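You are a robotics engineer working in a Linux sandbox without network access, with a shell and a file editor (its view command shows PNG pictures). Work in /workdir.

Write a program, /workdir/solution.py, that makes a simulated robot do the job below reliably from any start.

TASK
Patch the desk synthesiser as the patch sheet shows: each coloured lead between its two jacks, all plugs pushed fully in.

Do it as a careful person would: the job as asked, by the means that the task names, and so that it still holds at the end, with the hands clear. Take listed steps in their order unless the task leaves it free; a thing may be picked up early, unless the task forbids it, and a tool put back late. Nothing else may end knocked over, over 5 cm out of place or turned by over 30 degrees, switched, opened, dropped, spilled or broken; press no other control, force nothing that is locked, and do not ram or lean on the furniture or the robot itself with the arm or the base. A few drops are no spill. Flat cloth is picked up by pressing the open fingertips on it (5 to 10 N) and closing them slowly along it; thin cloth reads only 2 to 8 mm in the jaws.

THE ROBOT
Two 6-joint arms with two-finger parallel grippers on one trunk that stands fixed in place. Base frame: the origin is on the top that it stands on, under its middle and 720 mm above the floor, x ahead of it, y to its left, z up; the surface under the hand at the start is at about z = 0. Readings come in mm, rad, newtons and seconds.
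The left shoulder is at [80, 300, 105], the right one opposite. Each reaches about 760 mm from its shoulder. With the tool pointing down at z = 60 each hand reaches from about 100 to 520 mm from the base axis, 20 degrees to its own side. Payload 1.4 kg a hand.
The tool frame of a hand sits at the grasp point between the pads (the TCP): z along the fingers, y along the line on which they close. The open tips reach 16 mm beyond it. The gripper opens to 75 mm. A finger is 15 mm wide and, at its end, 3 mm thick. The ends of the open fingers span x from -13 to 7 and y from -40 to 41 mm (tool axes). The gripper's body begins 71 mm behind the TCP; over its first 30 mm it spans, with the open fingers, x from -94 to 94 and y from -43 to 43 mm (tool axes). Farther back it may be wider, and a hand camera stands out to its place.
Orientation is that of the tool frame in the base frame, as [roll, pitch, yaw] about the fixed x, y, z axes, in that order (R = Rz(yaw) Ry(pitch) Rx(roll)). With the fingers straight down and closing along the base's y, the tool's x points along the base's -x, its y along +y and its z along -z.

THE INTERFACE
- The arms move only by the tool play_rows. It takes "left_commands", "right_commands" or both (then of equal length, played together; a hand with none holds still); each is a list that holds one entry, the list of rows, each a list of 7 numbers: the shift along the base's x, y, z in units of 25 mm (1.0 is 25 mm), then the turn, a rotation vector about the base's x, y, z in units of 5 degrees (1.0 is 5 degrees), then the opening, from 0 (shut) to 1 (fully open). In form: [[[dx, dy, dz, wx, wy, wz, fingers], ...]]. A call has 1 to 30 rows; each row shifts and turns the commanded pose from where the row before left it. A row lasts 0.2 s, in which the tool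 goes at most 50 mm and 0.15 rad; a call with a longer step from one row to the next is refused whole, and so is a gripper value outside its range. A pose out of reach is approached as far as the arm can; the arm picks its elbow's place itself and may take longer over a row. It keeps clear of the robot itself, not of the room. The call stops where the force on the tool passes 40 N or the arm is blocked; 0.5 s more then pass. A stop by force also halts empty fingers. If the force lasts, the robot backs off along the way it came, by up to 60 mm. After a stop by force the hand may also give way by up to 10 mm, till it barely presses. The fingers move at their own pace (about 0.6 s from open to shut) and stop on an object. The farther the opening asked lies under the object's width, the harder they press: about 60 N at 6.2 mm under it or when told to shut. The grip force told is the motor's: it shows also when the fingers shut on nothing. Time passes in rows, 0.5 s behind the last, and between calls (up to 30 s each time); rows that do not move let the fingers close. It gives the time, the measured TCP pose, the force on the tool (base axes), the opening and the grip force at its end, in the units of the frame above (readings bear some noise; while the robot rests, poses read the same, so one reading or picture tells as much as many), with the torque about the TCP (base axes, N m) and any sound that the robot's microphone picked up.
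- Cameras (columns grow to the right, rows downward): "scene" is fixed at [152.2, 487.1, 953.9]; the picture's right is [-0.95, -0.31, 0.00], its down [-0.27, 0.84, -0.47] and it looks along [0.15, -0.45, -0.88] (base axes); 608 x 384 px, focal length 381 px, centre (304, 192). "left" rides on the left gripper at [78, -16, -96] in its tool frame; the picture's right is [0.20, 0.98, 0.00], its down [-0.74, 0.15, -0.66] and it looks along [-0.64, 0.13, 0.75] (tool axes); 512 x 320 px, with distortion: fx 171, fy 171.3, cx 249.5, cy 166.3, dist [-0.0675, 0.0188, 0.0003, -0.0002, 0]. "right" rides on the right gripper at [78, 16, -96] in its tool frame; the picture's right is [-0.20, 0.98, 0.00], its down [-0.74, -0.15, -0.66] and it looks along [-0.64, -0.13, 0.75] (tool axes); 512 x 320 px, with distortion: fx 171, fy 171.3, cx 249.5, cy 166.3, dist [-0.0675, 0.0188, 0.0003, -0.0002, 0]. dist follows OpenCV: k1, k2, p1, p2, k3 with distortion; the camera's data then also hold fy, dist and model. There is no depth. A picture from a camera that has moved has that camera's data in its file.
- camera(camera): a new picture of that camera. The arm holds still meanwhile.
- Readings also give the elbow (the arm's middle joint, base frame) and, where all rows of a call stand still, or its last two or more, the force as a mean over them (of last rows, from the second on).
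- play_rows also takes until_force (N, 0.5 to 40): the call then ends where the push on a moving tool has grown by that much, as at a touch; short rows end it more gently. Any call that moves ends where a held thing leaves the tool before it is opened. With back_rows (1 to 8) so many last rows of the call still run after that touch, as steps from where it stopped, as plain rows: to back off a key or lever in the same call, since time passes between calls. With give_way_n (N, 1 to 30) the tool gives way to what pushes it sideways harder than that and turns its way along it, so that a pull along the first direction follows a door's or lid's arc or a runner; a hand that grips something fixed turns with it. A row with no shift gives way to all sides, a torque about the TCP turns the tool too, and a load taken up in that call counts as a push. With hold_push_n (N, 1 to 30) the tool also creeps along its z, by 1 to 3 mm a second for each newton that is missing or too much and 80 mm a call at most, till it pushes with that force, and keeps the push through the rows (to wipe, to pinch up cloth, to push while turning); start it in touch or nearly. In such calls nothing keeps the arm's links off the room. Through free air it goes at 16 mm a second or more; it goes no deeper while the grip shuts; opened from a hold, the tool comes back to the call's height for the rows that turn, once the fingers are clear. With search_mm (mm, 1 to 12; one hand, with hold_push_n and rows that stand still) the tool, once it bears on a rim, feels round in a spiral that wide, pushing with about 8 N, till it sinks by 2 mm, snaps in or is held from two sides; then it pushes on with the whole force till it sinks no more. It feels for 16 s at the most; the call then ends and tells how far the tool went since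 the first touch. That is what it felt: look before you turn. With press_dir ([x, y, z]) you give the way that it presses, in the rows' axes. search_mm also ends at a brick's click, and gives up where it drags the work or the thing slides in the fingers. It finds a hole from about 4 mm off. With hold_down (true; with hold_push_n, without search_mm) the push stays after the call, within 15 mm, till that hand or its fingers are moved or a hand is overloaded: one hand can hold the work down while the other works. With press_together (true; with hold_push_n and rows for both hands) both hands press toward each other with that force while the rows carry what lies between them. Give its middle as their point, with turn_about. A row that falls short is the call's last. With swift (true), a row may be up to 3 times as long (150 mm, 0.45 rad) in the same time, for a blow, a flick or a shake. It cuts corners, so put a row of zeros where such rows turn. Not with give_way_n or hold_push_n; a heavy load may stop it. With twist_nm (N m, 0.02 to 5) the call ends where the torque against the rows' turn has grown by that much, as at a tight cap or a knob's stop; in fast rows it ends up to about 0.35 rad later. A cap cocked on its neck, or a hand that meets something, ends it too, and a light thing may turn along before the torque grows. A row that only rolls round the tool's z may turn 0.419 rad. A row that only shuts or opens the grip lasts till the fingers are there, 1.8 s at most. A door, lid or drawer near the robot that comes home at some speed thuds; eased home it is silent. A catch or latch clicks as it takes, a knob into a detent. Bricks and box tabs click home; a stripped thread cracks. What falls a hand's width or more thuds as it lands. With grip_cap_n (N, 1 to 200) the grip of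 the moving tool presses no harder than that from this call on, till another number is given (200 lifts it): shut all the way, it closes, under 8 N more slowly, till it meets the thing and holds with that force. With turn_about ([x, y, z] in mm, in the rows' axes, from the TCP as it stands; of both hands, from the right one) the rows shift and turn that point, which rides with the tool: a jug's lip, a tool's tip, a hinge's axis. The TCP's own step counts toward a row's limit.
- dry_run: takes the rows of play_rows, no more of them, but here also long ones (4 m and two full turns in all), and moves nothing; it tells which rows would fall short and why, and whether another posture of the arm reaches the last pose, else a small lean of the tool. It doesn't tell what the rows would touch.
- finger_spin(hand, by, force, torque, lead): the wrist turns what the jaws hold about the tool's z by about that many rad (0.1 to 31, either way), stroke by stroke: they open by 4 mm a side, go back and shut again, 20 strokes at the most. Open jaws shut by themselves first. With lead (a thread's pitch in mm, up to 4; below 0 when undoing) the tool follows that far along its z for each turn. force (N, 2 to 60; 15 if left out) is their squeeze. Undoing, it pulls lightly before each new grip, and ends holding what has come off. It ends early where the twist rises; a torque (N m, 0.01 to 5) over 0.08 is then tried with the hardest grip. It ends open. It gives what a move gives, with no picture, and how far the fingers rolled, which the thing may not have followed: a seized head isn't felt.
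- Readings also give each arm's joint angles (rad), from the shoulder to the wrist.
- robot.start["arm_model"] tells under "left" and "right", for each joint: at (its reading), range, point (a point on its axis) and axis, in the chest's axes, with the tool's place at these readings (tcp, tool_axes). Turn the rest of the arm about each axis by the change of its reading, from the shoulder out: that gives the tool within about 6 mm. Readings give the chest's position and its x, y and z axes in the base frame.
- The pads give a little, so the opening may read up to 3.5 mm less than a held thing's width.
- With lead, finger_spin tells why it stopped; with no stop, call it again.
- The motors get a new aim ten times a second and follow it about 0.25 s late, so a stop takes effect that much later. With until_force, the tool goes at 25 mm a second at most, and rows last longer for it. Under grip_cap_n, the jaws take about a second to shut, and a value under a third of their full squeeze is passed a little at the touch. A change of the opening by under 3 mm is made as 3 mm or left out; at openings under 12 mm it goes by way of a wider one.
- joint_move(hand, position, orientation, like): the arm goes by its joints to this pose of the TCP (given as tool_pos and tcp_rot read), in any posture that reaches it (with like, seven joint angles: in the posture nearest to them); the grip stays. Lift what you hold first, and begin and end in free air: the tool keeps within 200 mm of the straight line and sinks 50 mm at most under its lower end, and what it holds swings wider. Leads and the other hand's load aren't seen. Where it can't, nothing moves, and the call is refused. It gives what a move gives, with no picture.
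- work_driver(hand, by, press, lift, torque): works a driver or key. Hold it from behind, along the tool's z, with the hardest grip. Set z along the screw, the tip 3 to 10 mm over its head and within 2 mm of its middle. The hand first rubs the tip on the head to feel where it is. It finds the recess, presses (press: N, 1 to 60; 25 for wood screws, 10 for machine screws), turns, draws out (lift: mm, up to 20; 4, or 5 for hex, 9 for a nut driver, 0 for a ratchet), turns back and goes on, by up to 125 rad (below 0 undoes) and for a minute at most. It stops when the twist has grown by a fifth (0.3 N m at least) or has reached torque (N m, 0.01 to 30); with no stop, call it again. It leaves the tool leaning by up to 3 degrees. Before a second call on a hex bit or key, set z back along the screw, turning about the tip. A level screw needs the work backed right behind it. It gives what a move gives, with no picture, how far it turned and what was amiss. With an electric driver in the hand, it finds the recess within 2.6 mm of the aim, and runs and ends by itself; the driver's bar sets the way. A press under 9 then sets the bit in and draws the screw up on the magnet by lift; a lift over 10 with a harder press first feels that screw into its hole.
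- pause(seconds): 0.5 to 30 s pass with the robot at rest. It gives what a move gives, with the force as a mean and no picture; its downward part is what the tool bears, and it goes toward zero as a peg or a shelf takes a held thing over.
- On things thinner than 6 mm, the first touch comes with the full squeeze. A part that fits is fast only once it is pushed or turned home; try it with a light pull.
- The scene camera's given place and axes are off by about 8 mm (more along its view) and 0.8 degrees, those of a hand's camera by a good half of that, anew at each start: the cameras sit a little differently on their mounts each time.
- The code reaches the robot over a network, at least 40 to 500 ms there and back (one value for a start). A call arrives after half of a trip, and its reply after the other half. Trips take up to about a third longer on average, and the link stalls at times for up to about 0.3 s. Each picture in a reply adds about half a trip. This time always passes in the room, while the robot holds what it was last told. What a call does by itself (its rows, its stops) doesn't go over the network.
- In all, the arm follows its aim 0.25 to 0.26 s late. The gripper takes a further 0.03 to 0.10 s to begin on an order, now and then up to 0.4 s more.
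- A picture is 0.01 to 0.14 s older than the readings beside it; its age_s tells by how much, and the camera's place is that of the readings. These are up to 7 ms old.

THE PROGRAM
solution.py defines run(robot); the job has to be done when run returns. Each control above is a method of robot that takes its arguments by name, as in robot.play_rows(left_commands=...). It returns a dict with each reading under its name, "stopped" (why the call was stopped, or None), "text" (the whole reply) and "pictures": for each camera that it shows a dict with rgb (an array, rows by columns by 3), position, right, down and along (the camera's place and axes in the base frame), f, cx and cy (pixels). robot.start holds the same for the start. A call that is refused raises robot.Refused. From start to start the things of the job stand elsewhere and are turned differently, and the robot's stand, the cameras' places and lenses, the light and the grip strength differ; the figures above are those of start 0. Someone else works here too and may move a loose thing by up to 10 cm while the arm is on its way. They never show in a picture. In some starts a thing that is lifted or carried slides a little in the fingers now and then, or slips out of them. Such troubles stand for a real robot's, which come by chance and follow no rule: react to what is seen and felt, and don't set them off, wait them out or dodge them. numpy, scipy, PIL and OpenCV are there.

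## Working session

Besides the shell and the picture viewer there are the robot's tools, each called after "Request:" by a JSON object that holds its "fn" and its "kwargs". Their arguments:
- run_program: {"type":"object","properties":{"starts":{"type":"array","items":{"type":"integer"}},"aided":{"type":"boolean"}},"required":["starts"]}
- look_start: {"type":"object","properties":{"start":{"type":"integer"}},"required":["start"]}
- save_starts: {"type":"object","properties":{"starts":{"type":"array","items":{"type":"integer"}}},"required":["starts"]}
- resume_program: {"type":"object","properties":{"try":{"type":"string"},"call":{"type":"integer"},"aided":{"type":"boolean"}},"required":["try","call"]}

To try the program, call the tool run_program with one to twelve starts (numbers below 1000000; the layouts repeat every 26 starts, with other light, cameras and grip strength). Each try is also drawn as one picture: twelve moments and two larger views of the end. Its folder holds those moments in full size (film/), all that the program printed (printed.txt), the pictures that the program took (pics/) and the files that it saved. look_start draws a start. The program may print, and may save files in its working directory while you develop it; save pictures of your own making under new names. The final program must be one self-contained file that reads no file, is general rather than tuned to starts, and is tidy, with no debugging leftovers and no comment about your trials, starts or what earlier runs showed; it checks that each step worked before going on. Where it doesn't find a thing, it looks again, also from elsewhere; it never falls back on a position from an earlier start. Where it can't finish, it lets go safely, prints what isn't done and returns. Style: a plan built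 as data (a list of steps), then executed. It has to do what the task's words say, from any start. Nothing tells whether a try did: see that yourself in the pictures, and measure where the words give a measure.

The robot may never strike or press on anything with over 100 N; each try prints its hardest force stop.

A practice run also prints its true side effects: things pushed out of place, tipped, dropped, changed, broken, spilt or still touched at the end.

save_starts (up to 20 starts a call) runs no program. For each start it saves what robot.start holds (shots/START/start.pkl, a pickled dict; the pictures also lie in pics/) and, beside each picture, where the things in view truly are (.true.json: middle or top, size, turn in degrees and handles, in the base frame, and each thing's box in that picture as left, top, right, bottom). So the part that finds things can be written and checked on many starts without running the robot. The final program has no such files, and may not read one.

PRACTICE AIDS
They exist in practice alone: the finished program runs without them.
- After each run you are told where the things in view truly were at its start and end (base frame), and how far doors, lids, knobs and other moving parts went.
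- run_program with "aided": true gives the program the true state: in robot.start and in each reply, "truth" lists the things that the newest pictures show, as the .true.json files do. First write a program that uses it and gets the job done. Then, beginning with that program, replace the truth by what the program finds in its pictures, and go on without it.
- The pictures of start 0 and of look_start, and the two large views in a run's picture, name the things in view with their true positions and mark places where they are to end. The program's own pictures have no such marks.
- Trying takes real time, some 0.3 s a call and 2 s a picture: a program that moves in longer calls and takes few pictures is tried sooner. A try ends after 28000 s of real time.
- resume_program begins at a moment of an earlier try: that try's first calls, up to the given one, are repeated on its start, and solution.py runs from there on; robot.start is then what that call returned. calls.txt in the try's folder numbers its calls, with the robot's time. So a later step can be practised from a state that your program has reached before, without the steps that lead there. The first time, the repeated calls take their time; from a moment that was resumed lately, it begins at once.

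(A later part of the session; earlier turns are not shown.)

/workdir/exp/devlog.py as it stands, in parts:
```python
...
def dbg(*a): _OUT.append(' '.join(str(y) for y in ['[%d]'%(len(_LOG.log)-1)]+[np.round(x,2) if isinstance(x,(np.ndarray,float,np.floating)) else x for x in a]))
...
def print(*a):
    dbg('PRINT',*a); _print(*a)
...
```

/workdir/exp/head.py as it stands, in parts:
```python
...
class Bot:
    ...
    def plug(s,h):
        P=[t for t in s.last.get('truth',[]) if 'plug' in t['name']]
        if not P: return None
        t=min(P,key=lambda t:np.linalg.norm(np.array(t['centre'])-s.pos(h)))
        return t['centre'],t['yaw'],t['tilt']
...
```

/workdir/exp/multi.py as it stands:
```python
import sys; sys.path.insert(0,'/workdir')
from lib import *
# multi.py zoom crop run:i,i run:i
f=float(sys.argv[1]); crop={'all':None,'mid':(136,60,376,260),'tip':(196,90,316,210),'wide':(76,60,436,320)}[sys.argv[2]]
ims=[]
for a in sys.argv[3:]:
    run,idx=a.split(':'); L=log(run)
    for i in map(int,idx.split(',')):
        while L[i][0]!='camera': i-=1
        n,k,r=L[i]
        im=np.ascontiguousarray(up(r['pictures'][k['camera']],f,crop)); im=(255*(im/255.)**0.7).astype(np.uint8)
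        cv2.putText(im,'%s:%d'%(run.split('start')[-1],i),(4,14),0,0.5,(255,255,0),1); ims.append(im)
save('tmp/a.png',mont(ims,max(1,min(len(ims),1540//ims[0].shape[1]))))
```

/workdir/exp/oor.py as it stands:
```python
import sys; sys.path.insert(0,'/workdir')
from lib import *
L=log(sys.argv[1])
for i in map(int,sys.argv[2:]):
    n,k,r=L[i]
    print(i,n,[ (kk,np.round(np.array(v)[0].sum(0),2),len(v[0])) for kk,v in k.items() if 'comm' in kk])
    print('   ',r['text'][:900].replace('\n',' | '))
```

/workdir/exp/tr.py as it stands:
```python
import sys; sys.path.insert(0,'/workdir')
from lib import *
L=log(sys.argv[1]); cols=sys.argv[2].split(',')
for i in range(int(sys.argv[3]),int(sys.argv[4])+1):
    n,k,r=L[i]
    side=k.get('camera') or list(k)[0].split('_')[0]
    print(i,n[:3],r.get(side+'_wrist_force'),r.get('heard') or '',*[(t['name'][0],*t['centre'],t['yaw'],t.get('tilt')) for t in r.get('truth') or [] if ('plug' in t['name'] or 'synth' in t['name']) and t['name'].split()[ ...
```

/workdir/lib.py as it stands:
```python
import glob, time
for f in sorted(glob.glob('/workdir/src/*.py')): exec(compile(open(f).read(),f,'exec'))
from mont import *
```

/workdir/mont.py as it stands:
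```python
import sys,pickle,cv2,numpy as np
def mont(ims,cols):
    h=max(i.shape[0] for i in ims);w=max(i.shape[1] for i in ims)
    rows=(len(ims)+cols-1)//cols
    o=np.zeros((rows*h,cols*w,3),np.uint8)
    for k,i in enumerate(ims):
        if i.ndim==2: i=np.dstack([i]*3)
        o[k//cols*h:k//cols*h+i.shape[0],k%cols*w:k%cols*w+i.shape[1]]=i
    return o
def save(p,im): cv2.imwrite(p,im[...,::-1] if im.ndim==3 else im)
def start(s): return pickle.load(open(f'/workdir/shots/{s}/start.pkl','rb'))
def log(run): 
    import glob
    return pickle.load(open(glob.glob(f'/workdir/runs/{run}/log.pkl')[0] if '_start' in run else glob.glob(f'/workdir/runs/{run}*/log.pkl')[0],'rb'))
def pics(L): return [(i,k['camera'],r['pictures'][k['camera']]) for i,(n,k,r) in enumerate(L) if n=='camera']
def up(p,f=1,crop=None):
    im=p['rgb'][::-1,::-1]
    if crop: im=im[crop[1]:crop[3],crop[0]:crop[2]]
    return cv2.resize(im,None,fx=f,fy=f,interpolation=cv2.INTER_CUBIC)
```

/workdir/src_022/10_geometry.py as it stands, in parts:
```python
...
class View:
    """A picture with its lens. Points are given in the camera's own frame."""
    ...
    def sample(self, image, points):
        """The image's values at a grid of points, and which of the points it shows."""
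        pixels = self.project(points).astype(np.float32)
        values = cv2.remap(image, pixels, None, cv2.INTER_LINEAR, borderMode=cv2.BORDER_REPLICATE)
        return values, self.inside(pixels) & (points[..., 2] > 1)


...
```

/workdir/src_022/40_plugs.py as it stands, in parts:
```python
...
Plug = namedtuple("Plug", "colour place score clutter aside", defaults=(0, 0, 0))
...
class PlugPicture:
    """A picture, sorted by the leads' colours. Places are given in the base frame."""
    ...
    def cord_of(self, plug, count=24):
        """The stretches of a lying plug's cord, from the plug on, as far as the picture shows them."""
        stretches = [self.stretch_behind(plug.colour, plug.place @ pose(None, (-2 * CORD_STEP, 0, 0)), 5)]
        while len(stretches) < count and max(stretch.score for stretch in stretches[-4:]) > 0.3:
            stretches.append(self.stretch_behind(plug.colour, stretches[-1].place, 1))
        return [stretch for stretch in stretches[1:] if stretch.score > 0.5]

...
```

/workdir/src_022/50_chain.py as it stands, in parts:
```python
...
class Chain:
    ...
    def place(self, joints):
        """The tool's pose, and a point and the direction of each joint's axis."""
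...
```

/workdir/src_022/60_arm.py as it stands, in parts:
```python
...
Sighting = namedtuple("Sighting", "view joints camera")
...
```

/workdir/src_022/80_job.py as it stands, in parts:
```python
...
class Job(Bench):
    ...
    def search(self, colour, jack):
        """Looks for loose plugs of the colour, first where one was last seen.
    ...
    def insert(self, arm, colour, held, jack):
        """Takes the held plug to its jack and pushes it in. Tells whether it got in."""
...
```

```bash
cd /workdir && awk '{i=substr($1,2)+0; if(i>=255&&i<=352) print}' runs/023_start71/dbg.txt | grep -v aimed | cut -c1-200; python3 exp/tr.py 023_start71 orange 256 316 | cut -c1-170; python3 exp/multi.py 1 all 023_start71:260,262,275,284,286,290,305,307,309
```

```text
[255] press [13.06  0.  ] [12.85  0.47 -0.07] [0.3 1.2 1.7] 
[258] seating 7 [ 0.77 -0.16] 0.96
[258] STEP orange lead into ENVELOPE OUT
[258] take orange [ 440.8  -403.81] 10.93 right (False, 28, 0, 0, 28.0) 2.79 9
[260] right sees o0.96/0.03+0(431,-431,-28)
[260] take orange [ 431.12 -431.76] -28.19 right (False, 28, 0, 0, 28.0) -0.13 9
[263] right sees o0.96/0.01+0(431,-431,-28)
[266] touch 1.63 [-2.1  1.9  7.1]
[266] down [ 0.46 -0.3   1.62] 1.63
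[272] hold [-0.23  0.1 ] 0.97 10.5
[277] press [15 16] [15.86 -1.25  0.49] [-10.3  -1.2   1.1] snap
[278] press [17.86 13.  ] [15.69 -1.52  0.05] [-13.6  -1.6   1.9] 
[279] press [12.99  0.  ] [13.51 -0.92 -0.14] [-0.5  0.7  0.9] 
[282] seating 9 [1.74 0.09] 0.96
[282] STEP orange lead into AMPLIFIER LEVEL
[287] left sees
[289] left sees
[291] left sees o0.79/2.64+6(348,619,10)
[293] left sees
[295] left sees
[297] left sees
[299] left sees
[303] right sees
[305] right sees o0.87/0.53+0(338,-121,-10) o0.66/0.83+6(292,-114,172)
[307] right sees o0.85/0.48+0(337,-119,-12)
[307] drag orange [ 337.27 -119.85] -12.04 at [ 211.6  -116.03] 11.96 right (False, 2, 0, 0, 15.0) [  24.86 -117.4     0.  ] to [ 333.74 -173.3 ] 31.72 5.22
[309] stretch [ 211.6  -116.03] 11.96 1.0 0.0 0
[312] touch -2.3 [-0.1  0.4  6.2]
[312] down [ 0.78  0.25 -2.27] -2.0
[313] cord held 1.8
[315] PRINT orange lead into AMPLIFIER LEVEL: the right arm fell short of [ 236. -234.   25.]
[315] STEP orange lead into AMPLIFIER LEVEL
[319] right sees o0.78/0.81+6(342,-111,-4)
[321] right sees
[323] right sees o0.68/0.93+6(342,-112,11)
[325] right sees
[329] left sees o0.66/1.06+3(333,-116,41)
[333] right sees
[335] right sees
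[337] right sees
[339] right sees
[343] left sees o0.70/1.90-6(342,-112,-3)
[345] left sees
[347] left sees
[349] left sees o0.82/0.00+0(320,604,-95)
[349] take orange [320.8  604.78] -95.41 left (True, 28, 0, 0, 28.0) 5.42 None
[351] PRINT orange lead into AMPLIFIER LEVEL: the left arm fell short of [321. 605.  71.]
[351] STEP orange lead into AMPLIFIER LEVEL
[351] take orange [320.8  604.78] -95.41 left (True, 21, 0, 0, 28.0) 7.77 None
256 pla [1.0, 1.4, 0.1]  ('o', 294.0, -145.0, 6.0, -28.0, 89) ('o', 423.0, -431.0, 6.0, -119.0, 90)
257 pla [0.8, 0.1, -0.3]  ('o', 294.0, -145.0, 6.0, -28.0, 89) ('o', 423.0, -431.0, 6.0, -119.0, 90)
258 cam None  ('o', 294.0, -145.0, 6.0, -28.0, 89) ('o', 423.0, -431.0, 6.0, -119.0, 90)
259 pla [0.5, -0.7, 0.9]  ('o', 294.0, -145.0, 6.0, -28.0, 89) ('o', 423.0, -431.0, 6.0, -119.0, 90)
260 cam None  ('o', 423.0, -431.0, 6.0, -119.0, 90)
261 pla [2.8, -1.1, 0.5]  ('o', 423.0, -431.0, 6.0, -119.0, 90)
262 pla [0.2, -0.3, 1.0]  ('o', 423.0, -431.0, 6.0, -119.0, 90)
263 cam None  ('o', 423.0, -431.0, 6.0, -119.0, 90)
264 pla [-1.1, 0.2, -0.7]  ('o', 423.0, -431.0, 6.0, -119.0, 90)
265 pla [-1.3, 0.1, 2.7]  ('o', 423.0, -431.0, 6.0, -119.0, 90)
266 pla [-2.1, 1.9, 7.1]  ('o', 423.0, -431.0, 6.0, -119.0, 90)
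267 pla [-2.0, 0.5, 7.2]  ('o', 423.0, -431.0, 6.0, -120.0, 91)
268 pla [-0.7, -0.1, -1.4]  ('o', 416.0, -427.0, 47.0, -119.0, 90)
269 pla [-0.2, -0.6, 1.0]  ('o', 328.0, -93.0, 95.0, -93.0, 91)
270 cam None  ('o', 330.0, -118.0, 6.0, -100.0, 90) ('o', 328.0, -93.0, 95.0, -93.0, 91)
271 pla [1.0, -0.6, 0.8]  ('o', 330.0, -122.0, 6.0, -101.0, 90) ('o', 329.0, -92.0, 32.0, -93.0, 91)
272 cam None  ('o', 330.0, -122.0, 6.0, -101.0, 90) ('o', 329.0, -92.0, 32.0, -93.0, 91)
273 pla [-0.2, -0.1, -0.3]  ('o', 330.0, -122.0, 6.0, -101.0, 90) ('o', 328.0, -94.0, 29.0, -93.0, 91)
274 pla [0.2, 1.3, 0.3]  ('o', 330.0, -122.0, 6.0, -101.0, 90) ('o', 329.0, -94.0, 29.0, -93.0, 91)
275 pla [-0.5, -0.6, -0.9]  ('o', 330.0, -122.0, 6.0, -101.0, 90) ('o', 333.0, -94.0, 29.0, -93.0, 91)
276 pla [-0.2, -0.3, 0.0]  ('o', 330.0, -122.0, 6.0, -101.0, 90) ('o', 337.0, -93.0, 30.0, -93.0, 91)
277 pla [-10.3, -1.2, 1.1] snap ('o', 331.0, -122.0, 6.0, -102.0, 90) ('o', 350.0, -96.0, 29.0, -93.0, 92)
278 pla [-13.6, -1.6, 1.9]  ('o', 331.0, -122.0, 6.0, -102.0, 90) ('o', 350.0, -96.0, 30.0, -93.0, 91)
279 pla [-0.5, 0.7, 0.9]  ('o', 331.0, -122.0, 6.0, -102.0, 90) ('o', 350.0, -96.0, 30.0, -93.0, 91)
280 pla [-0.2, -0.7, 0.7]  ('o', 331.0, -122.0, 6.0, -102.0, 90) ('o', 350.0, -96.0, 30.0, -93.0, 91)
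281 pla [-0.2, -0.8, -0.7]  ('o', 331.0, -122.0, 6.0, -102.0, 90) ('o', 350.0, -96.0, 30.0, -93.0, 91)
282 cam None  ('o', 331.0, -122.0, 6.0, -102.0, 90) ('o', 350.0, -96.0, 30.0, -93.0, 91)
283 pla [-0.1, -0.5, -0.2]  ('o', 331.0, -122.0, 6.0, -102.0, 90) ('o', 350.0, -96.0, 30.0, -93.0, 91)
284 pla [0.0, 0.2, -1.5]  ('o', 331.0, -122.0, 6.0, -102.0, 90) ('o', 350.0, -96.0, 30.0, -93.0, 91)
285 pla [1.0, 0.9, -0.3]  ('o', 331.0, -122.0, 6.0, -102.0, 90) ('o', 350.0, -96.0, 30.0, -93.0, 91)
286 pla [-1.0, -0.5, -1.2]  ('o', 331.0, -122.0, 6.0, -102.0, 90) ('o', 350.0, -96.0, 30.0, -93.0, 91)
287 cam None  ('o', 331.0, -122.0, 6.0, -102.0, 90) ('o', 350.0, -96.0, 30.0, -93.0, 91)
288 pla [0.4, 1.1, 0.3]  ('o', 331.0, -122.0, 6.0, -102.0, 90) ('o', 350.0, -96.0, 30.0, -93.0, 91)
289 cam None  ('o', 331.0, -122.0, 6.0, -102.0, 90) ('o', 350.0, -96.0, 30.0, -93.0, 91)
290 pla [-1.3, -0.5, -0.8]  ('o', 331.0, -122.0, 6.0, -102.0, 90) ('o', 350.0, -96.0, 30.0, -93.0, 91)
291 cam None  ('o', 331.0, -122.0, 6.0, -102.0, 90) ('o', 350.0, -96.0, 30.0, -93.0, 91)
292 pla [-2.4, 0.4, -0.4]  ('o', 331.0, -122.0, 6.0, -102.0, 90) ('o', 350.0, -96.0, 30.0, -93.0, 91)
293 cam None  ('o', 331.0, -122.0, 6.0, -102.0, 90) ('o', 350.0, -96.0, 30.0, -93.0, 91)
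294 pla [0.5, 0.0, 0.3]  ('o', 331.0, -122.0, 6.0, -102.0, 90) ('o', 350.0, -96.0, 30.0, -93.0, 91)
295 cam None  ('o', 331.0, -122.0, 6.0, -102.0, 90) ('o', 350.0, -96.0, 30.0, -93.0, 91)
296 pla [-0.7, 0.4, -1.3]  ('o', 331.0, -122.0, 6.0, -102.0, 90) ('o', 350.0, -96.0, 30.0, -93.0, 91)
297 cam None  ('o', 331.0, -122.0, 6.0, -102.0, 90) ('o', 350.0, -96.0, 30.0, -93.0, 91)
298 pla [0.9, 0.4, -0.4]  ('o', 331.0, -122.0, 6.0, -102.0, 90) ('o', 350.0, -96.0, 30.0, -93.0, 91)
299 cam None  ('o', 331.0, -122.0, 6.0, -102.0, 90) ('o', 350.0, -96.0, 30.0, -93.0, 91)
300 pla [-0.4, 0.0, -1.4]  ('o', 331.0, -122.0, 6.0, -102.0, 90) ('o', 350.0, -96.0, 30.0, -93.0, 91)
301 pla [0.6, -0.1, 0.4]  ('o', 331.0, -122.0, 6.0, -102.0, 90) ('o', 350.0, -96.0, 30.0, -93.0, 91)
302 pla [-1.0, -2.4, -1.3]  ('o', 331.0, -122.0, 6.0, -102.0, 90) ('o', 350.0, -96.0, 30.0, -93.0, 91)
303 cam None  ('o', 331.0, -122.0, 6.0, -102.0, 90) ('o', 350.0, -96.0, 30.0, -93.0, 91)
304 pla [-0.3, 0.0, 0.6]  ('o', 331.0, -122.0, 6.0, -102.0, 90) ('o', 350.0, -96.0, 30.0, -93.0, 91)
305 cam None  ('o', 331.0, -122.0, 6.0, -102.0, 90) ('o', 350.0, -96.0, 30.0, -93.0, 91)
306 pla [1.0, 0.9, 1.2]  ('o', 331.0, -122.0, 6.0, -102.0, 90) ('o', 350.0, -96.0, 30.0, -93.0, 91)
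307 cam None  ('o', 331.0, -122.0, 6.0, -102.0, 90) ('o', 350.0, -96.0, 30.0, -93.0, 91)
308 pla [-0.7, 0.5, -0.4]  ('o', 331.0, -122.0, 6.0, -102.0, 90) ('o', 350.0, -96.0, 30.0, -93.0, 91)
309 cam None  ('o', 331.0, -122.0, 6.0, -102.0, 90) ('o', 350.0, -96.0, 30.0, -93.0, 91)
310 pla [0.4, 0.3, -0.6]  ('o', 331.0, -122.0, 6.0, -102.0, 90) ('o', 350.0, -96.0, 30.0, -93.0, 91)
311 pla [0.0, 0.2, 0.1]  ('o', 331.0, -122.0, 6.0, -102.0, 90) ('o', 350.0, -96.0, 30.0, -93.0, 91)
312 pla [-0.1, 0.4, 6.2]  ('o', 331.0, -122.0, 6.0, -102.0, 90) ('o', 350.0, -96.0, 30.0, -93.0, 91)
313 pla [-0.6, -0.9, 4.7]  ('o', 331.0, -122.0, 6.0, -102.0, 90) ('o', 350.0, -96.0, 30.0, -93.0, 91)
314 pla [2.8, 7.2, 0.8]  ('o', 336.0, -121.0, 6.0, -108.0, 90) ('o', 350.0, -98.0, 30.0, -85.0, 90)
315 pla [0.1, 2.1, 0.9]  ('o', 336.0, -121.0, 6.0, -108.0, 90) ('o', 350.0, -97.0, 30.0, -89.0, 90)
316 pla [-0.7, -0.8, -0.3]  ('o', 336.0, -121.0, 6.0, -109.0, 90) ('o', 350.0, -96.0, 30.0, -92.0, 90)
```

View /workdir/tmp/a.png

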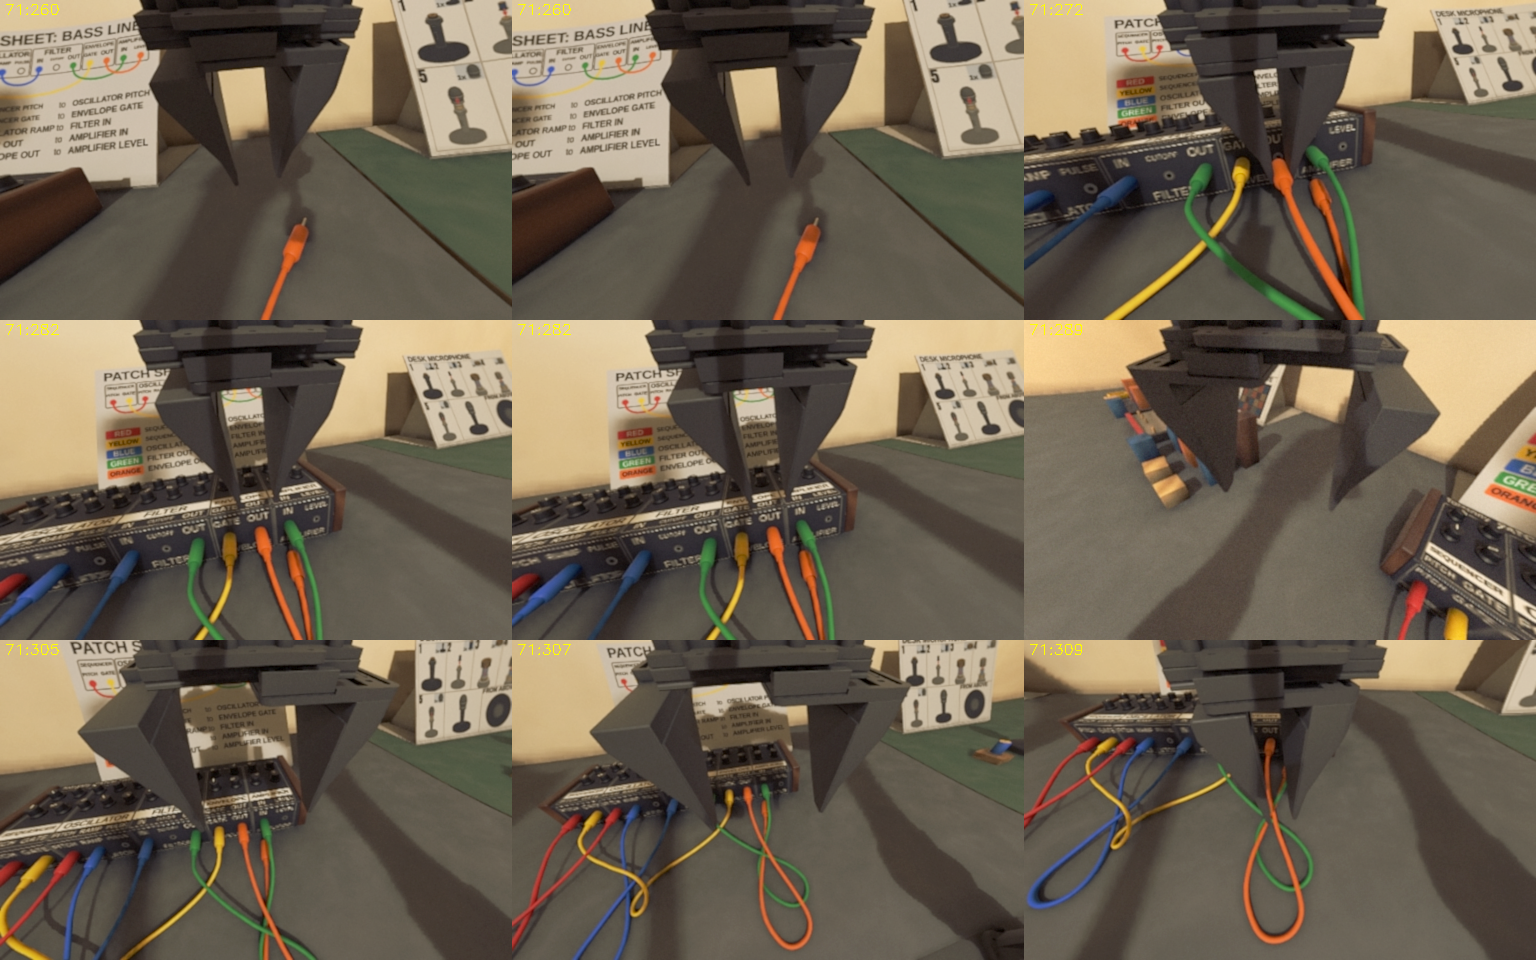

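```bash
cd /workdir && grep -n "sees\|take\|STEP" runs/023_start71/dbg.txt | sed -n '1,60p' | cut -c1-230 | grep -i "o0\|green\|orange\|g0" | head -20; python3 exp/tr.py 023_start71 orange,green 190 240 | grep cam | cut -c1-220; python3 exp/multi.py 1 all 023_start71:40,42,197,222,291,349
```

```text
23:[39] right sees o0.95/0.03+0(449,-443,10) o0.95/0.14+0(440,-403,10) y0.94/0.00+0(479,-276,25) g0.94/0.00+0(522,-393,16) g0.93/0.00+0(510,-355,16) y0.87/0.01+0(456,-244,22)
24:[41] right sees g0.96/0.01+0(523,-394,16) y0.96/0.06+0(479,-277,25) y0.96/0.03+0(462,-241,25) o0.96/0.32-3(440,-403,10) o0.95/0.07+0(449,-443,10) g0.94/0.00+0(510,-355,17)
25:[45] left sees r0.95/0.04+3(338,349,12) b0.95/0.00+0(418,310,-19) b0.95/0.00+0(405,272,-19) r0.94/0.01+0(331,387,11) o0.80/2.28+6(348,620,10)
124:[196] STEP green lead into AMPLIFIER IN
125:[196] take green [ 510.74 -355.9 ] 17.23 right (False, 28, 0, 0, 28.0) -0.35 10
126:[201] right sees g0.94/0.00+0(523,-394,16) g0.94/0.00+0(511,-355,16)
138:[220] STEP green lead into FILTER OUT
139:[222] right sees g0.95/0.00+0(479,-391,-23)
140:[222] take green [ 479.82 -391.27] -23.96 right (False, 28, 0, 0, 28.0) -0.39 7
141:[224] right sees g0.94/0.00+0(479,-391,-23)
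160:[258] STEP orange lead into ENVELOPE OUT
161:[258] take orange [ 440.8  -403.81] 10.93 right (False, 28, 0, 0, 28.0) 2.79 9
162:[260] right sees o0.96/0.03+0(431,-431,-28)
163:[260] take orange [ 431.12 -431.76] -28.19 right (False, 28, 0, 0, 28.0) -0.13 9
164:[263] right sees o0.96/0.01+0(431,-431,-28)
176:[282] STEP orange lead into AMPLIFIER LEVEL
179:[291] left sees o0.79/2.64+6(348,619,10)
185:[305] right sees o0.87/0.53+0(338,-121,-10) o0.66/0.83+6(292,-114,172)
186:[307] right sees o0.85/0.48+0(337,-119,-12)
193:[315] STEP orange lead into AMPLIFIER LEVEL
196 cam None  ('o', 442.0, -441.0, 6.0, -78.0, 90)
201 cam None  ('g', 504.0, -354.0, 6.0, -73.0, 90) ('g', 515.0, -392.0, 6.0, -73.0, 90) ('o', 433.0, -402.0, 6.0, -79.0, 90) ('o', 442.0, -441.0, 6.0, -78.0, 90)
208 cam None  ('g', 325.0, -129.0, 95.0, -92.0, 90) ('g', 471.0, -392.0, 6.0, -112.0, 90) ('o', 409.0, -320.0, 6.0, -76.0, 89) ('o', 442.0, -440.0, 6.0, -85.0, 90)
210 cam None  ('g', 326.0, -126.0, 32.0, -93.0, 90) ('g', 472.0, -389.0, 6.0, -113.0, 90) ('o', 408.0, -318.0, 6.0, -73.0, 89) ('o', 442.0, -440.0, 6.0, -85.0, 90)
220 cam None  ('g', 349.0, -128.0, 30.0, -93.0, 90) ('g', 472.0, -389.0, 6.0, -114.0, 90) ('o', 408.0, -318.0, 6.0, -73.0, 90) ('o', 442.0, -440.0, 6.0, -86.0, 90)
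222 cam None  ('g', 472.0, -389.0, 6.0, -114.0, 90) ('o', 408.0, -318.0, 6.0, -73.0, 90) ('o', 442.0, -440.0, 6.0, -86.0, 90)
224 cam None  ('g', 472.0, -389.0, 6.0, -114.0, 90) ('o', 442.0, -440.0, 6.0, -86.0, 90)
231 cam None  ('g', 349.0, -128.0, 30.0, -93.0, 90) ('g', 332.0, -32.0, 97.0, -93.0, 93) ('o', 299.0, -141.0, 7.0, -35.0, 84) ('o', 423.0, -431.0, 6.0, -118.0, 90)
233 cam None  ('g', 349.0, -127.0, 30.0, -93.0, 90) ('g', 333.0, -30.0, 33.0, -94.0, 93) ('o', 294.0, -145.0, 6.0, -28.0, 88) ('o', 423.0, -431.0, 6.0, -118.0, 90)
239 cam None  ('g', 349.0, -127.0, 30.0, -93.0, 90) ('g', 349.0, -32.0, 29.0, -93.0, 92) ('o', 294.0, -145.0, 6.0, -28.0, 89) ('o', 423.0, -431.0, 6.0, -118.0, 90)
```

View /workdir/tmp/a.png

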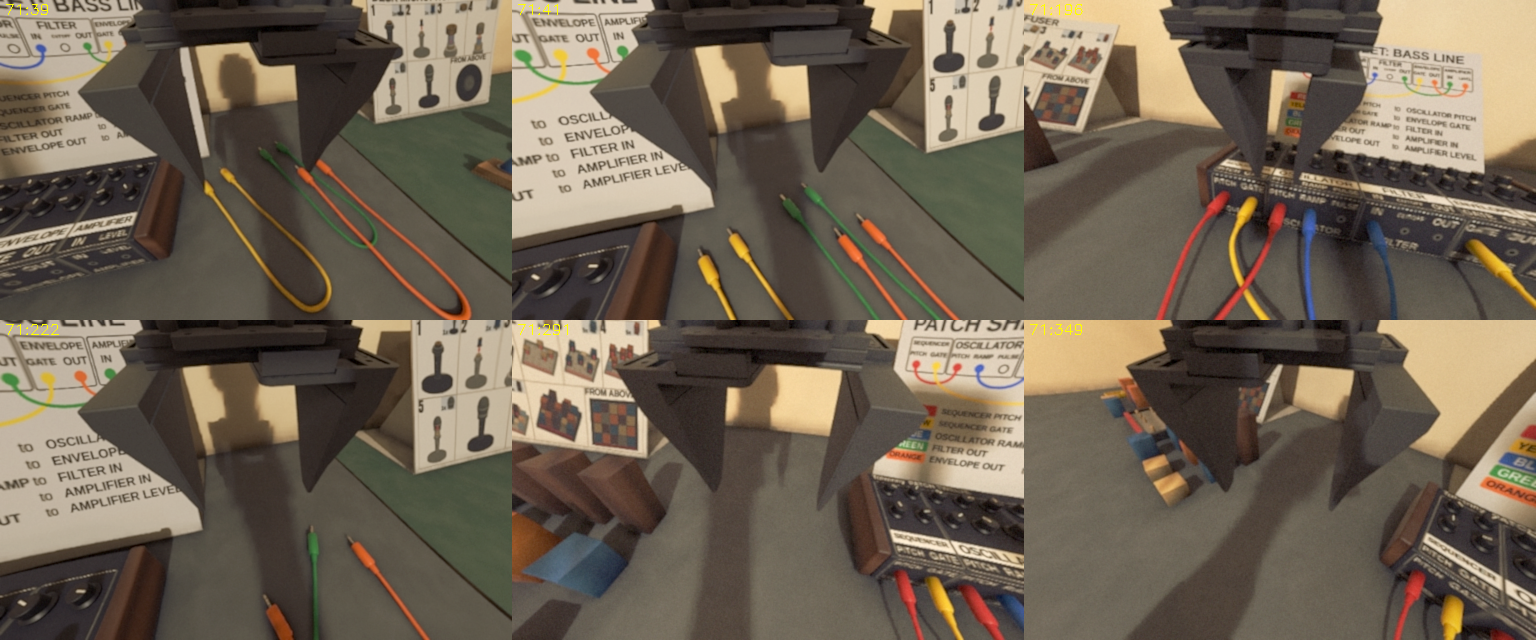

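```bash
cd /workdir && cat > exp/under.py <<'E'
import sys,glob,re; sys.path.insert(0,'/workdir')
from lib import *
def covering(pic,plug):
    st=pic.cord_of(plug)
    pts=np.array([plug.place[:3,3]]+[s.place[:3,3] for s in st]); 
    if len(pts)<2: return {},pts
    along=np.r_[0,np.cumsum(np.linalg.norm(np.diff(pts,axis=0),axis=1))]
    t=np.arange(0,along[-1],1.0)
    line=np.stack([np.interp(t,along,pts[:,0]),np.interp(t,along,pts[:,1]),np.interp(t,[12,28],[9,3])],-1)[None]
    own=pic.sample(pic.maps[plug.colour],line)
    return {c:float((pic.sample(m,line)*(1-own)).sum()) for c,m in pic.maps.items() if c!=plug.colour},line[0]
if __name__=='__main__':
  seen=set(); ims=[]
  for d in sorted(g for a in sys.argv[1:] for g in glob.glob(f'/workdir/runs/{a}*')):
    run=d.split('/')[-1]; lay=int(run.split('start')[1])%26; L=log(run)
    first=int(re.search(r'\[(\d+)\] STEP \w+ lead',open(d+'/dbg.txt').read())[1])
    out=[]
    for i in range(first+1):
        nt=dict(L[i][2].get('notes',[])).get('plugs')
        if not nt: continue
        pic=PlugPicture(Sighting(View(L[i][2]['pictures'][L[i][1]['camera']]),None,nt['camera']))
        tot=Counter(); ln=Counter()
        for p in nt['found']:
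            p=Plug(*p)
            if p.score<0.8: continue
            c,line=covering(pic,p); ln[p.colour[0]]+=len(line)
            for k,v in c.items(): tot[p.colour[0]+'<'+k[0]]+=v
        out.append('%d:'%i+' '.join('%s%.0f'%kv for kv in tot.items() if kv[1]>=1)+' ('+' '.join('%s%d'%kv for kv in ln.items())+')')
    print('%2d'%lay,run,' | '.join(out),flush=True)
E
python3 exp/under.py 021 022 023 | sort -n
```

```text
 0 022_start52 53:g<o15 g<y8 (y182 o260 g440) | 55:g<o5 g<y4 (g350 o271) | 59: (b161 r489)
 1 022_start53 39:o<y2 o<g2 g<y3 (o431 g480 y1) | 41: (o151 g62) | 45: (r460 b91) | 47: (r121) | 51: (y302)
 2 021_start28 39: (g90 o362 y392) | 41: (y152 o151) | 45: (r450 b1) | 47: (r192) | 51: (g262) | 53:g<y1 o<y5 (g410 o390 y260) | 57: (b252)
 3 022_start55 38: (y232 o282 g484) | 40: (g281) | 44: (r449 b2)
 4 022_start56 39: (o342 y322 g486) | 41: (y80 o101 g292) | 45: (r450 b161)
 5 021_start31 37:g<o9 g<y2 o<r1 (y212 g477 o519) | 39:g<o5 g<y1 o<g4 (g222 o486) | 43:r<b10 (r312 b221)
 5 022_start31 37:g<o7 g<y3 o<r1 o<y1 (y212 g512 o515) | 39:g<o5 g<y1 (g222 o440) | 43:r<b11 (r312 b222)
 6 022_start58 39: (g110 y212 o258) | 41: (o242) | 45: (b362 r499)
 7 021_start33 39: (g510 y518) | 41:o<r5 (g292 y212 o372) | 45: (r312 b519)
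 7 023_start59 38: (g200 y518) | 40: (g292 y201 o361) | 44: (r312 b519)
 7 023_start85 39: (g471 y518) | 41:o<r5 (g312 y212 o382) | 45: (r311 b490)
 8 021_start34 39: (o192 g420 y2) | 41: (g112) | 45:r<o2 (r450 b212)
 8 022_start34 39: (o192 y2 g466) | 41: (g111) | 45: (r460 b212)
 9 022_start61 38: (g362 y172 o342) | 40: (g111 o102) | 44:r<b12 (b518 r242)
10 021_start36 38: (g171) | 40:g<y5 (g101 o479 y518) | 44:r<o2 (r459 b1) | 46: (r162) | 50: (g517) | 52: (g256) | 56: (b261)
10 022_start36 38: (g322) | 40:g<y5 y<o1 (g101 y517 o469) | 44:r<o2 (r459 b1) | 46: (r161) | 50: (g480) | 52: (g210) | 56: (b262 r180)
11 023_start63 39: (y151 g516 o260) | 41: (o262 g272) | 45: (r231 b302)
12 021_start38 39:y<o1 g<o18 g<y3 (o242 y518 g440) | 41: (y170 g212) | 45: (r517) | 47: (r292) | 51: () | 53:g<o9 g<y4 (o518 g230) | 57: (b222)
12 023_start64 47:g<o7 g<y3 y<o2 (o281 g221 y490) | 49:g<o7 g<y2 (y191 g261) | 53: (r487) | 55: (r302) | 59: () | 61: (o519 g1) | 65: (b212)
13 023_start65 43: (o252 y311 g220) | 45: (y80 g252 o1) | 49: (r490 b232)
14 023_start66 43:g<y12 (y259 o518 g210) | 45:g<y9 (g312 o272 y231) | 49: (r201 b191)
15 023_start67 37: (g371 y100 o520) | 39: (g132 o222) | 43:r<o3 (b489 r259) | 45: (b242 r521)
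16 023_start68 38: (y141 g421 o392) | 40: (o131 g171) | 44: (r182 b342)
17 023_start69 39: (y372 o467 g2) | 41: (y51 o61) | 45: (b391 r430)
18 021_start44 38:y<o2 (o322 g230 y519) | 40: (o81 y172 g479) | 44: (r152 b380)
18 023_start70 38: (o302 g478 y220) | 40: (o2 y142 g430) | 44: (r152 b380)
19 023_start71 39: (o410 y478 g430) | 41: (g292 y130 o161) | 45: (r2 b182 o1)
20 021_start46 37:g<y7 (o252 y259 g362) | 39: (y322 g101) | 43:r<o2 (r459 b1) | 45: (r262) | 49: (o141) | 51:o<r2 g<y9 (y469 o518 g474) | 55: (b282)
21 023_start73 38: (o142 y242 g292) | 40: (g2) | 44:r<b7 b<r5 (r460 b362)
22 021_start48 38: (o112 g142 y352) | 40: (y41) | 44:r<b4 b<r15 (r302 b440)
23 021_start49 38: (y222 o311 g430) | 40: (o479 g301) | 44:b<r4 (r517 b271)
23 022_start49 38: (y222 o310 g420) | 40: (o431 g292) | 44:b<r4 (r516 b272)
24 021_start50 39: (o257 g320 y52) | 41: (g81 o232) | 45: (r259 b489) | 47: (b121 r410)
24 022_start50 39:g<y4 (g321 o514 y51) | 41: (g81 o232) | 45: (r259 b490) | 47: (b122 r409)
25 021_start51 38: (o519 y362 g232) | 40:g<o23 g<y1 (y110 g400 o222) | 44: (r450 b282)
25 022_start51 38: (o515 y362 g222) | 40:g<o23 (y121 g390 o222) | 44: (r490 b282)
```

```bash
cd /workdir && awk '{i=substr($1,2)+0; if(i>=221&&i<=243||i>=278&&i<=330) print}' runs/023_start73/dbg.txt | cut -c1-200; python3 exp/oor.py 023_start73 236 237 238; awk '{i=substr($1,2)+0; if(i>=66&&i<=77) print}' runs/023_start69/dbg.txt | cut -c1-200;  python3 exp/oor.py 023_start69 73 74;  python3 exp/multi.py 1 all 023_start73:44,283,291,300,307,322
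```

```text
[221] seating 7 [ 1.88 -0.27] 0.95
[221] STEP orange lead into AMPLIFIER LEVEL
[221] take orange [ 287.4  -478.55] 15.01 right (False, 28, 0, 0, 28.0) -0.48 11
[223] right sees o0.97/0.00+0(287,-478,15) o0.97/0.01+0(298,-517,15)
[226] touch 1.02 [-1.1 -0.2  9. ]
[226] down [-0.36 -0.25  1.06] 1.02
[232] hold [0.29 0.06] 0.96 10.4
[233] aimed -9 [0. 0.] [-8.64 -0.38 -0.14]
[234] aimed -6 [0. 0.] [-7.47 -0.15 -2.16]
[235] aimed -3 [0. 0.] [-4.82 -0.72 -1.79]
[236] aimed 0.5 [0. 0.] [ 0.7  -0.05  0.97]
[238] PRINT orange lead into AMPLIFIER LEVEL: the right arm was stopped: stopped in row 25 (right hand): the arm was blocked; the commanded pose is now the measured one
[238] STEP orange lead into AMPLIFIER LEVEL
[242] seating 11 [0.88 0.11] 0.96
[242] STEP orange lead into ENVELOPE OUT
[278] seating 9 [ 0.55 -0.01] 0.96
[278] STEP red lead into SEQUENCER PITCH
[278] take red [442.89 321.43] 33.22 left (False, 28, 0, 0, 28.0) -0.27 0
[283] left sees
[283] take red [418.09 353.02] 32.72 left (False, 28, 0, 0, 28.0) -0.35 0
[286] left sees
[291] right sees r0.95/0.02+0(286,165,70) r0.93/0.02+0(306,64,112)
[291] take red [286.68 165.26] 70.19 right (False, 28, -12, 0, 28.0) 1.66 0
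[293] right sees r0.96/0.01+0(288,165,68)
[296] touch -0.9 [1.  1.1 5.3]
[296] down [-0.67 -0.75 -0.87] -0.9
[298] hoist -28.01 292.0
[298] PRINT red lead into SEQUENCER PITCH: the right hand can't reach [256. 199. 105.]
[298] STEP red lead into SEQUENCER PITCH
[305] left sees r0.94/0.02+0(297,149,64) r0.92/0.21+0(310,58,119) r0.67/0.87+0(286,-54,-174)
[307] left sees r0.95/0.01+0(297,149,65) r0.91/0.19+0(310,58,119) r0.67/0.85+0(286,-54,-174)
[307] drag red [297.08 149.19] 65.35 at [229.54  27.  ] 53.35 left (True, 2, 0, 0, 15.0) [-78.04 -33.69   0.  ] to [240.4   99.36] 50.03 3.78
[309] stretch [227.94  28.19] 53.35 1.0 0.07 2
[312] touch -2.14 [-0.7  0.   4.4]
[312] down [-0.16 -0.06 -2.12] -2.0
[313] cord held 1.4
[322] right sees r0.95/0.02+0(244,103,44) r0.89/0.03+0(304,59,68)
[322] take red [244.36 103.5 ] 44.53 right (False, 28, 0, 0, 28.0) 0.89 0
[324] right sees r0.96/0.01+0(245,102,43) r0.94/0.45+0(314,59,113)
[327] touch -1.17 [-0.5 -0.3  4.6]
[327] down [-0.21  0.21 -1.17] -1.17
[329] hoist -74.18 292.0
[329] PRINT red lead into SEQUENCER PITCH: the right hand can't reach [256. 199. 105.]
[329] STEP red lead into SEQUENCER PITCH
236 play_rows [('right_commands', array([ 0.21,  0.03,  0.06,  0.01, -0.07,  0.02,  0.  ]), 3)]
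    clock: 496.5 | left_tool_pos: [181.3, 547.3, 301.3] | left_tcp_rot: [-3.138, 0.588, -1.926] | left_wrist_force: [-0.4, -0.5, 0.5] | left_mean force: [-0.07, -0.01, -0.33] | left_moment: [0.02, 0.01, -0.03] | left_opening: 23.5 | left_grip_force: 0.0 | left_joint angles: [-1.093, -0.14, 0.0, 1.267, 1.428, 1.635, 0.103] | left_elbow: [51.8, 285.1, 365.9] | right_tool_pos: [295.5, -234.8, 43.1] | right_tcp_rot: [3.068, 0.496, 3.093] | right_wrist_force: [-0.4, -0.9, -0.2] | right_mean force: [-1.58, -0.54, -0.62] | right_moment: [-0.02, 0.01, -0.02] | right_opening: 10.4 | right_grip_force: 52.3 | right_joint angles: [0.276, -0.36, 0.0, 2.48, 0.527, 1.653, 0.286] | right_elbow: [-10.1, -319.9, 352.0] | right joints allow a turn about the tool's z of: [1.92, -2.618] | chest position: [0.1, -0.1, 105.0] | chest axes: [[1.0, 0.0, 0.0], [0.0, 1.0, 0.0], [0.0, 0.0, 1.0]]
237 play_rows [('right_commands', array([ 2.81,  0.32,  1.47,  0.41, -2.86, -0.25,  0.  ]), 25)]
    clock: 502.9 | left_tool_pos: [181.5, 547.2, 301.3] | left_tcp_rot: [-3.138, 0.588, -1.926] | left_wrist_force: [-0.4, -0.5, -0.3] | left_mean force: [-0.27, 0.17, 0.02] | left_moment: [-0.01, 0.01, -0.04] | left_opening: 23.5 | left_grip_force: 0.2 | left_joint angles: [-1.091, -0.14, 0.0, 1.267, 1.428, 1.635, 0.103] | left_elbow: [51.8, 285.1, 365.9] | right_tool_pos: [309.7, -234.4, 42.9] | right_tcp_rot: [3.077, 0.482, 3.107] | right_wrist_force: [1.2, 0.9, -2.5] | right_mean force: [-5.95, -0.02, -0.38] | right_moment: [0.01, 0.1, -0.01] | right_opening: 10.4 | right_grip_force: 52.0 | right_joint angles: [0.26, -0.283, 0.0, 2.429, 0.515, 1.642, 0.26] | right_elbow: [8.0, -314.0, 358.9] | right joints allow a turn about the tool's z of: [1.92, -2.443] | chest position: [0.1, -0.1, 105.0] | chest axes: [[1.0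, 0.0, 0.0], [0.0, 1.0, 0.0], [0.0, 0.0, 1.0]] | heard: snap | stops so far: 1 | stopped in row 25 (right hand): the arm was 
238 pause []
    clock: 504.6 | left_tool_pos: [181.5, 547.2, 301.3] | left_tcp_rot: [-3.138, 0.588, -1.926] | left_wrist_force: [-0.3, -0.9, -0.3] | left_mean force: [-0.35, -0.4, -0.34] | left_moment: [-0.01, -0.01, -0.02] | left_opening: 23.5 | left_grip_force: 0.0 | left_joint angles: [-1.091, -0.14, 0.0, 1.267, 1.428, 1.635, 0.103] | left_elbow: [51.8, 285.1, 365.9] | right_tool_pos: [309.9, -234.4, 42.9] | right_tcp_rot: [3.077, 0.483, 3.107] | right_wrist_force: [0.3, -0.4, 0.6] | right_mean force: [0.06, -0.1, -0.21] | right_moment: [0.01, 0.0, 0.0] | right_opening: 10.4 | right_grip_force: 52.4 | right_joint angles: [0.26, -0.283, 0.0, 2.429, 0.513, 1.644, 0.26] | right_elbow: [8.0, -314.0, 358.9] | chest position: [0.1, -0.1, 105.0] | chest axes: [[1.0, 0.0, 0.0], [0.0, 1.0, 0.0], [0.0, 0.0, 1.0]] | stops so far: 1
[66] seating 3 [0.23 0.41] 0.94
[66] STEP blue lead into FILTER IN
[68] left sees b0.95/0.00+0(339,277,38)
[68] take blue [339.12 277.88] 38.0 left (False, 28, -12, 0, 28.0) 0.17 5
[70] left sees b0.95/0.00+0(337,278,38)
[73] touch 0.8 [-3.3 -0.2 10.2]
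[73] down [1.   0.85 0.71] 0.8
[75] PRINT blue lead into FILTER IN: the left arm was stopped: stopped in row 1 (left hand): the force on the tool passed its limit at 40 N (the readings are from after the stop); the commanded pose i
[75] STEP blue lead into FILTER IN
[77] take blue [337.53 278.08] 38.56 left (False, 28, 0, 0, 28.0) 2.41 5
73 play_rows [('left_commands', array([-0.  , -0.  , -0.29,  0.  ,  0.  ,  0.  ,  1.49]), 4)]
    clock: 152.6 | left_tool_pos: [344.8, 269.2, 26.0] | left_tcp_rot: [-2.852, 0.47, -2.337] | left_wrist_force: [-3.3, -0.2, 10.2] | left_mean force: [-4.01, 0.06, 10.44] | left_moment: [0.09, 0.25, 0.02] | left_opening: 27.8 | left_grip_force: 0.2 | left_joint angles: [0.094, -0.209, 0.0, 2.477, 0.351, 1.733, 0.785] | left_elbow: [25.0, 303.0, 362.8] | right_tool_pos: [172.2, -558.9, 312.1] | right_tcp_rot: [-3.063, 0.672, 2.009] | right_wrist_force: [0.3, 0.1, -0.7] | right_mean force: [-0.25, 0.23, -0.49] | right_moment: [-0.02, -0.02, 0.06] | right_opening: 74.7 | right_grip_force: 0.0 | right_joint angles: [-1.11, -0.175, 0.0, 1.288, 1.358, 1.663, 0.017] | right_elbow: [48.0, -276.9, 365.0] | left joints allow a turn about the tool's z of: [3.142, -1.222] | chest position: [0.1, 0.1, 105.0] | chest axes: [[1.0, 0.0, 0.0001], [0.0, 1.0, 0.0001], [-0.0001, -0.0001, 1.0]]
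74 play_rows [('left_commands', array([0., 0., 0., 0., 0., 0., 0.]), 2)]
    clock: 153.4 | left_tool_pos: [343.3, 272.1, 24.7] | left_tcp_rot: [-2.862, 0.47, -2.341] | left_wrist_force: [-1.8, -0.2, -1.0] | left_mean force: [-4.12, 0.23, 11.41] | left_moment: [0.03, -0.01, 0.08] | left_opening: 10.3 | left_grip_force: 51.2 | left_joint angles: [0.087, -0.208, 0.0, 2.478, 0.353, 1.737, 0.778] | left_elbow: [26.1, 303.0, 362.9] | right_tool_pos: [172.6, -558.7, 312.2] | right_tcp_rot: [-3.063, 0.674, 2.01] | right_wrist_force: [-0.8, -0.4, 0.2] | right_mean force: [0.19, 0.47, -0.08] | right_moment: [0.01, -0.01, -0.01] | right_opening: 74.7 | right_grip_force: 0.1 | right_joint angles: [-1.108, -0.176, 0.0, 1.288, 1.358, 1.663, 0.017] | right_elbow: [48.0, -276.9, 365.0] | left joints allow a turn about the tool's z of: [3.142, -1.222] | chest position: [0.1, 0.1, 105.0] | chest axes: [[1.0, 0.0, 0.0], [0.0, 1.0, 0.0], [0.0, 0.0, 1.0]] | stops so far: 1, the hardest at 40 N | stopped in row 1 (left hand): th
```

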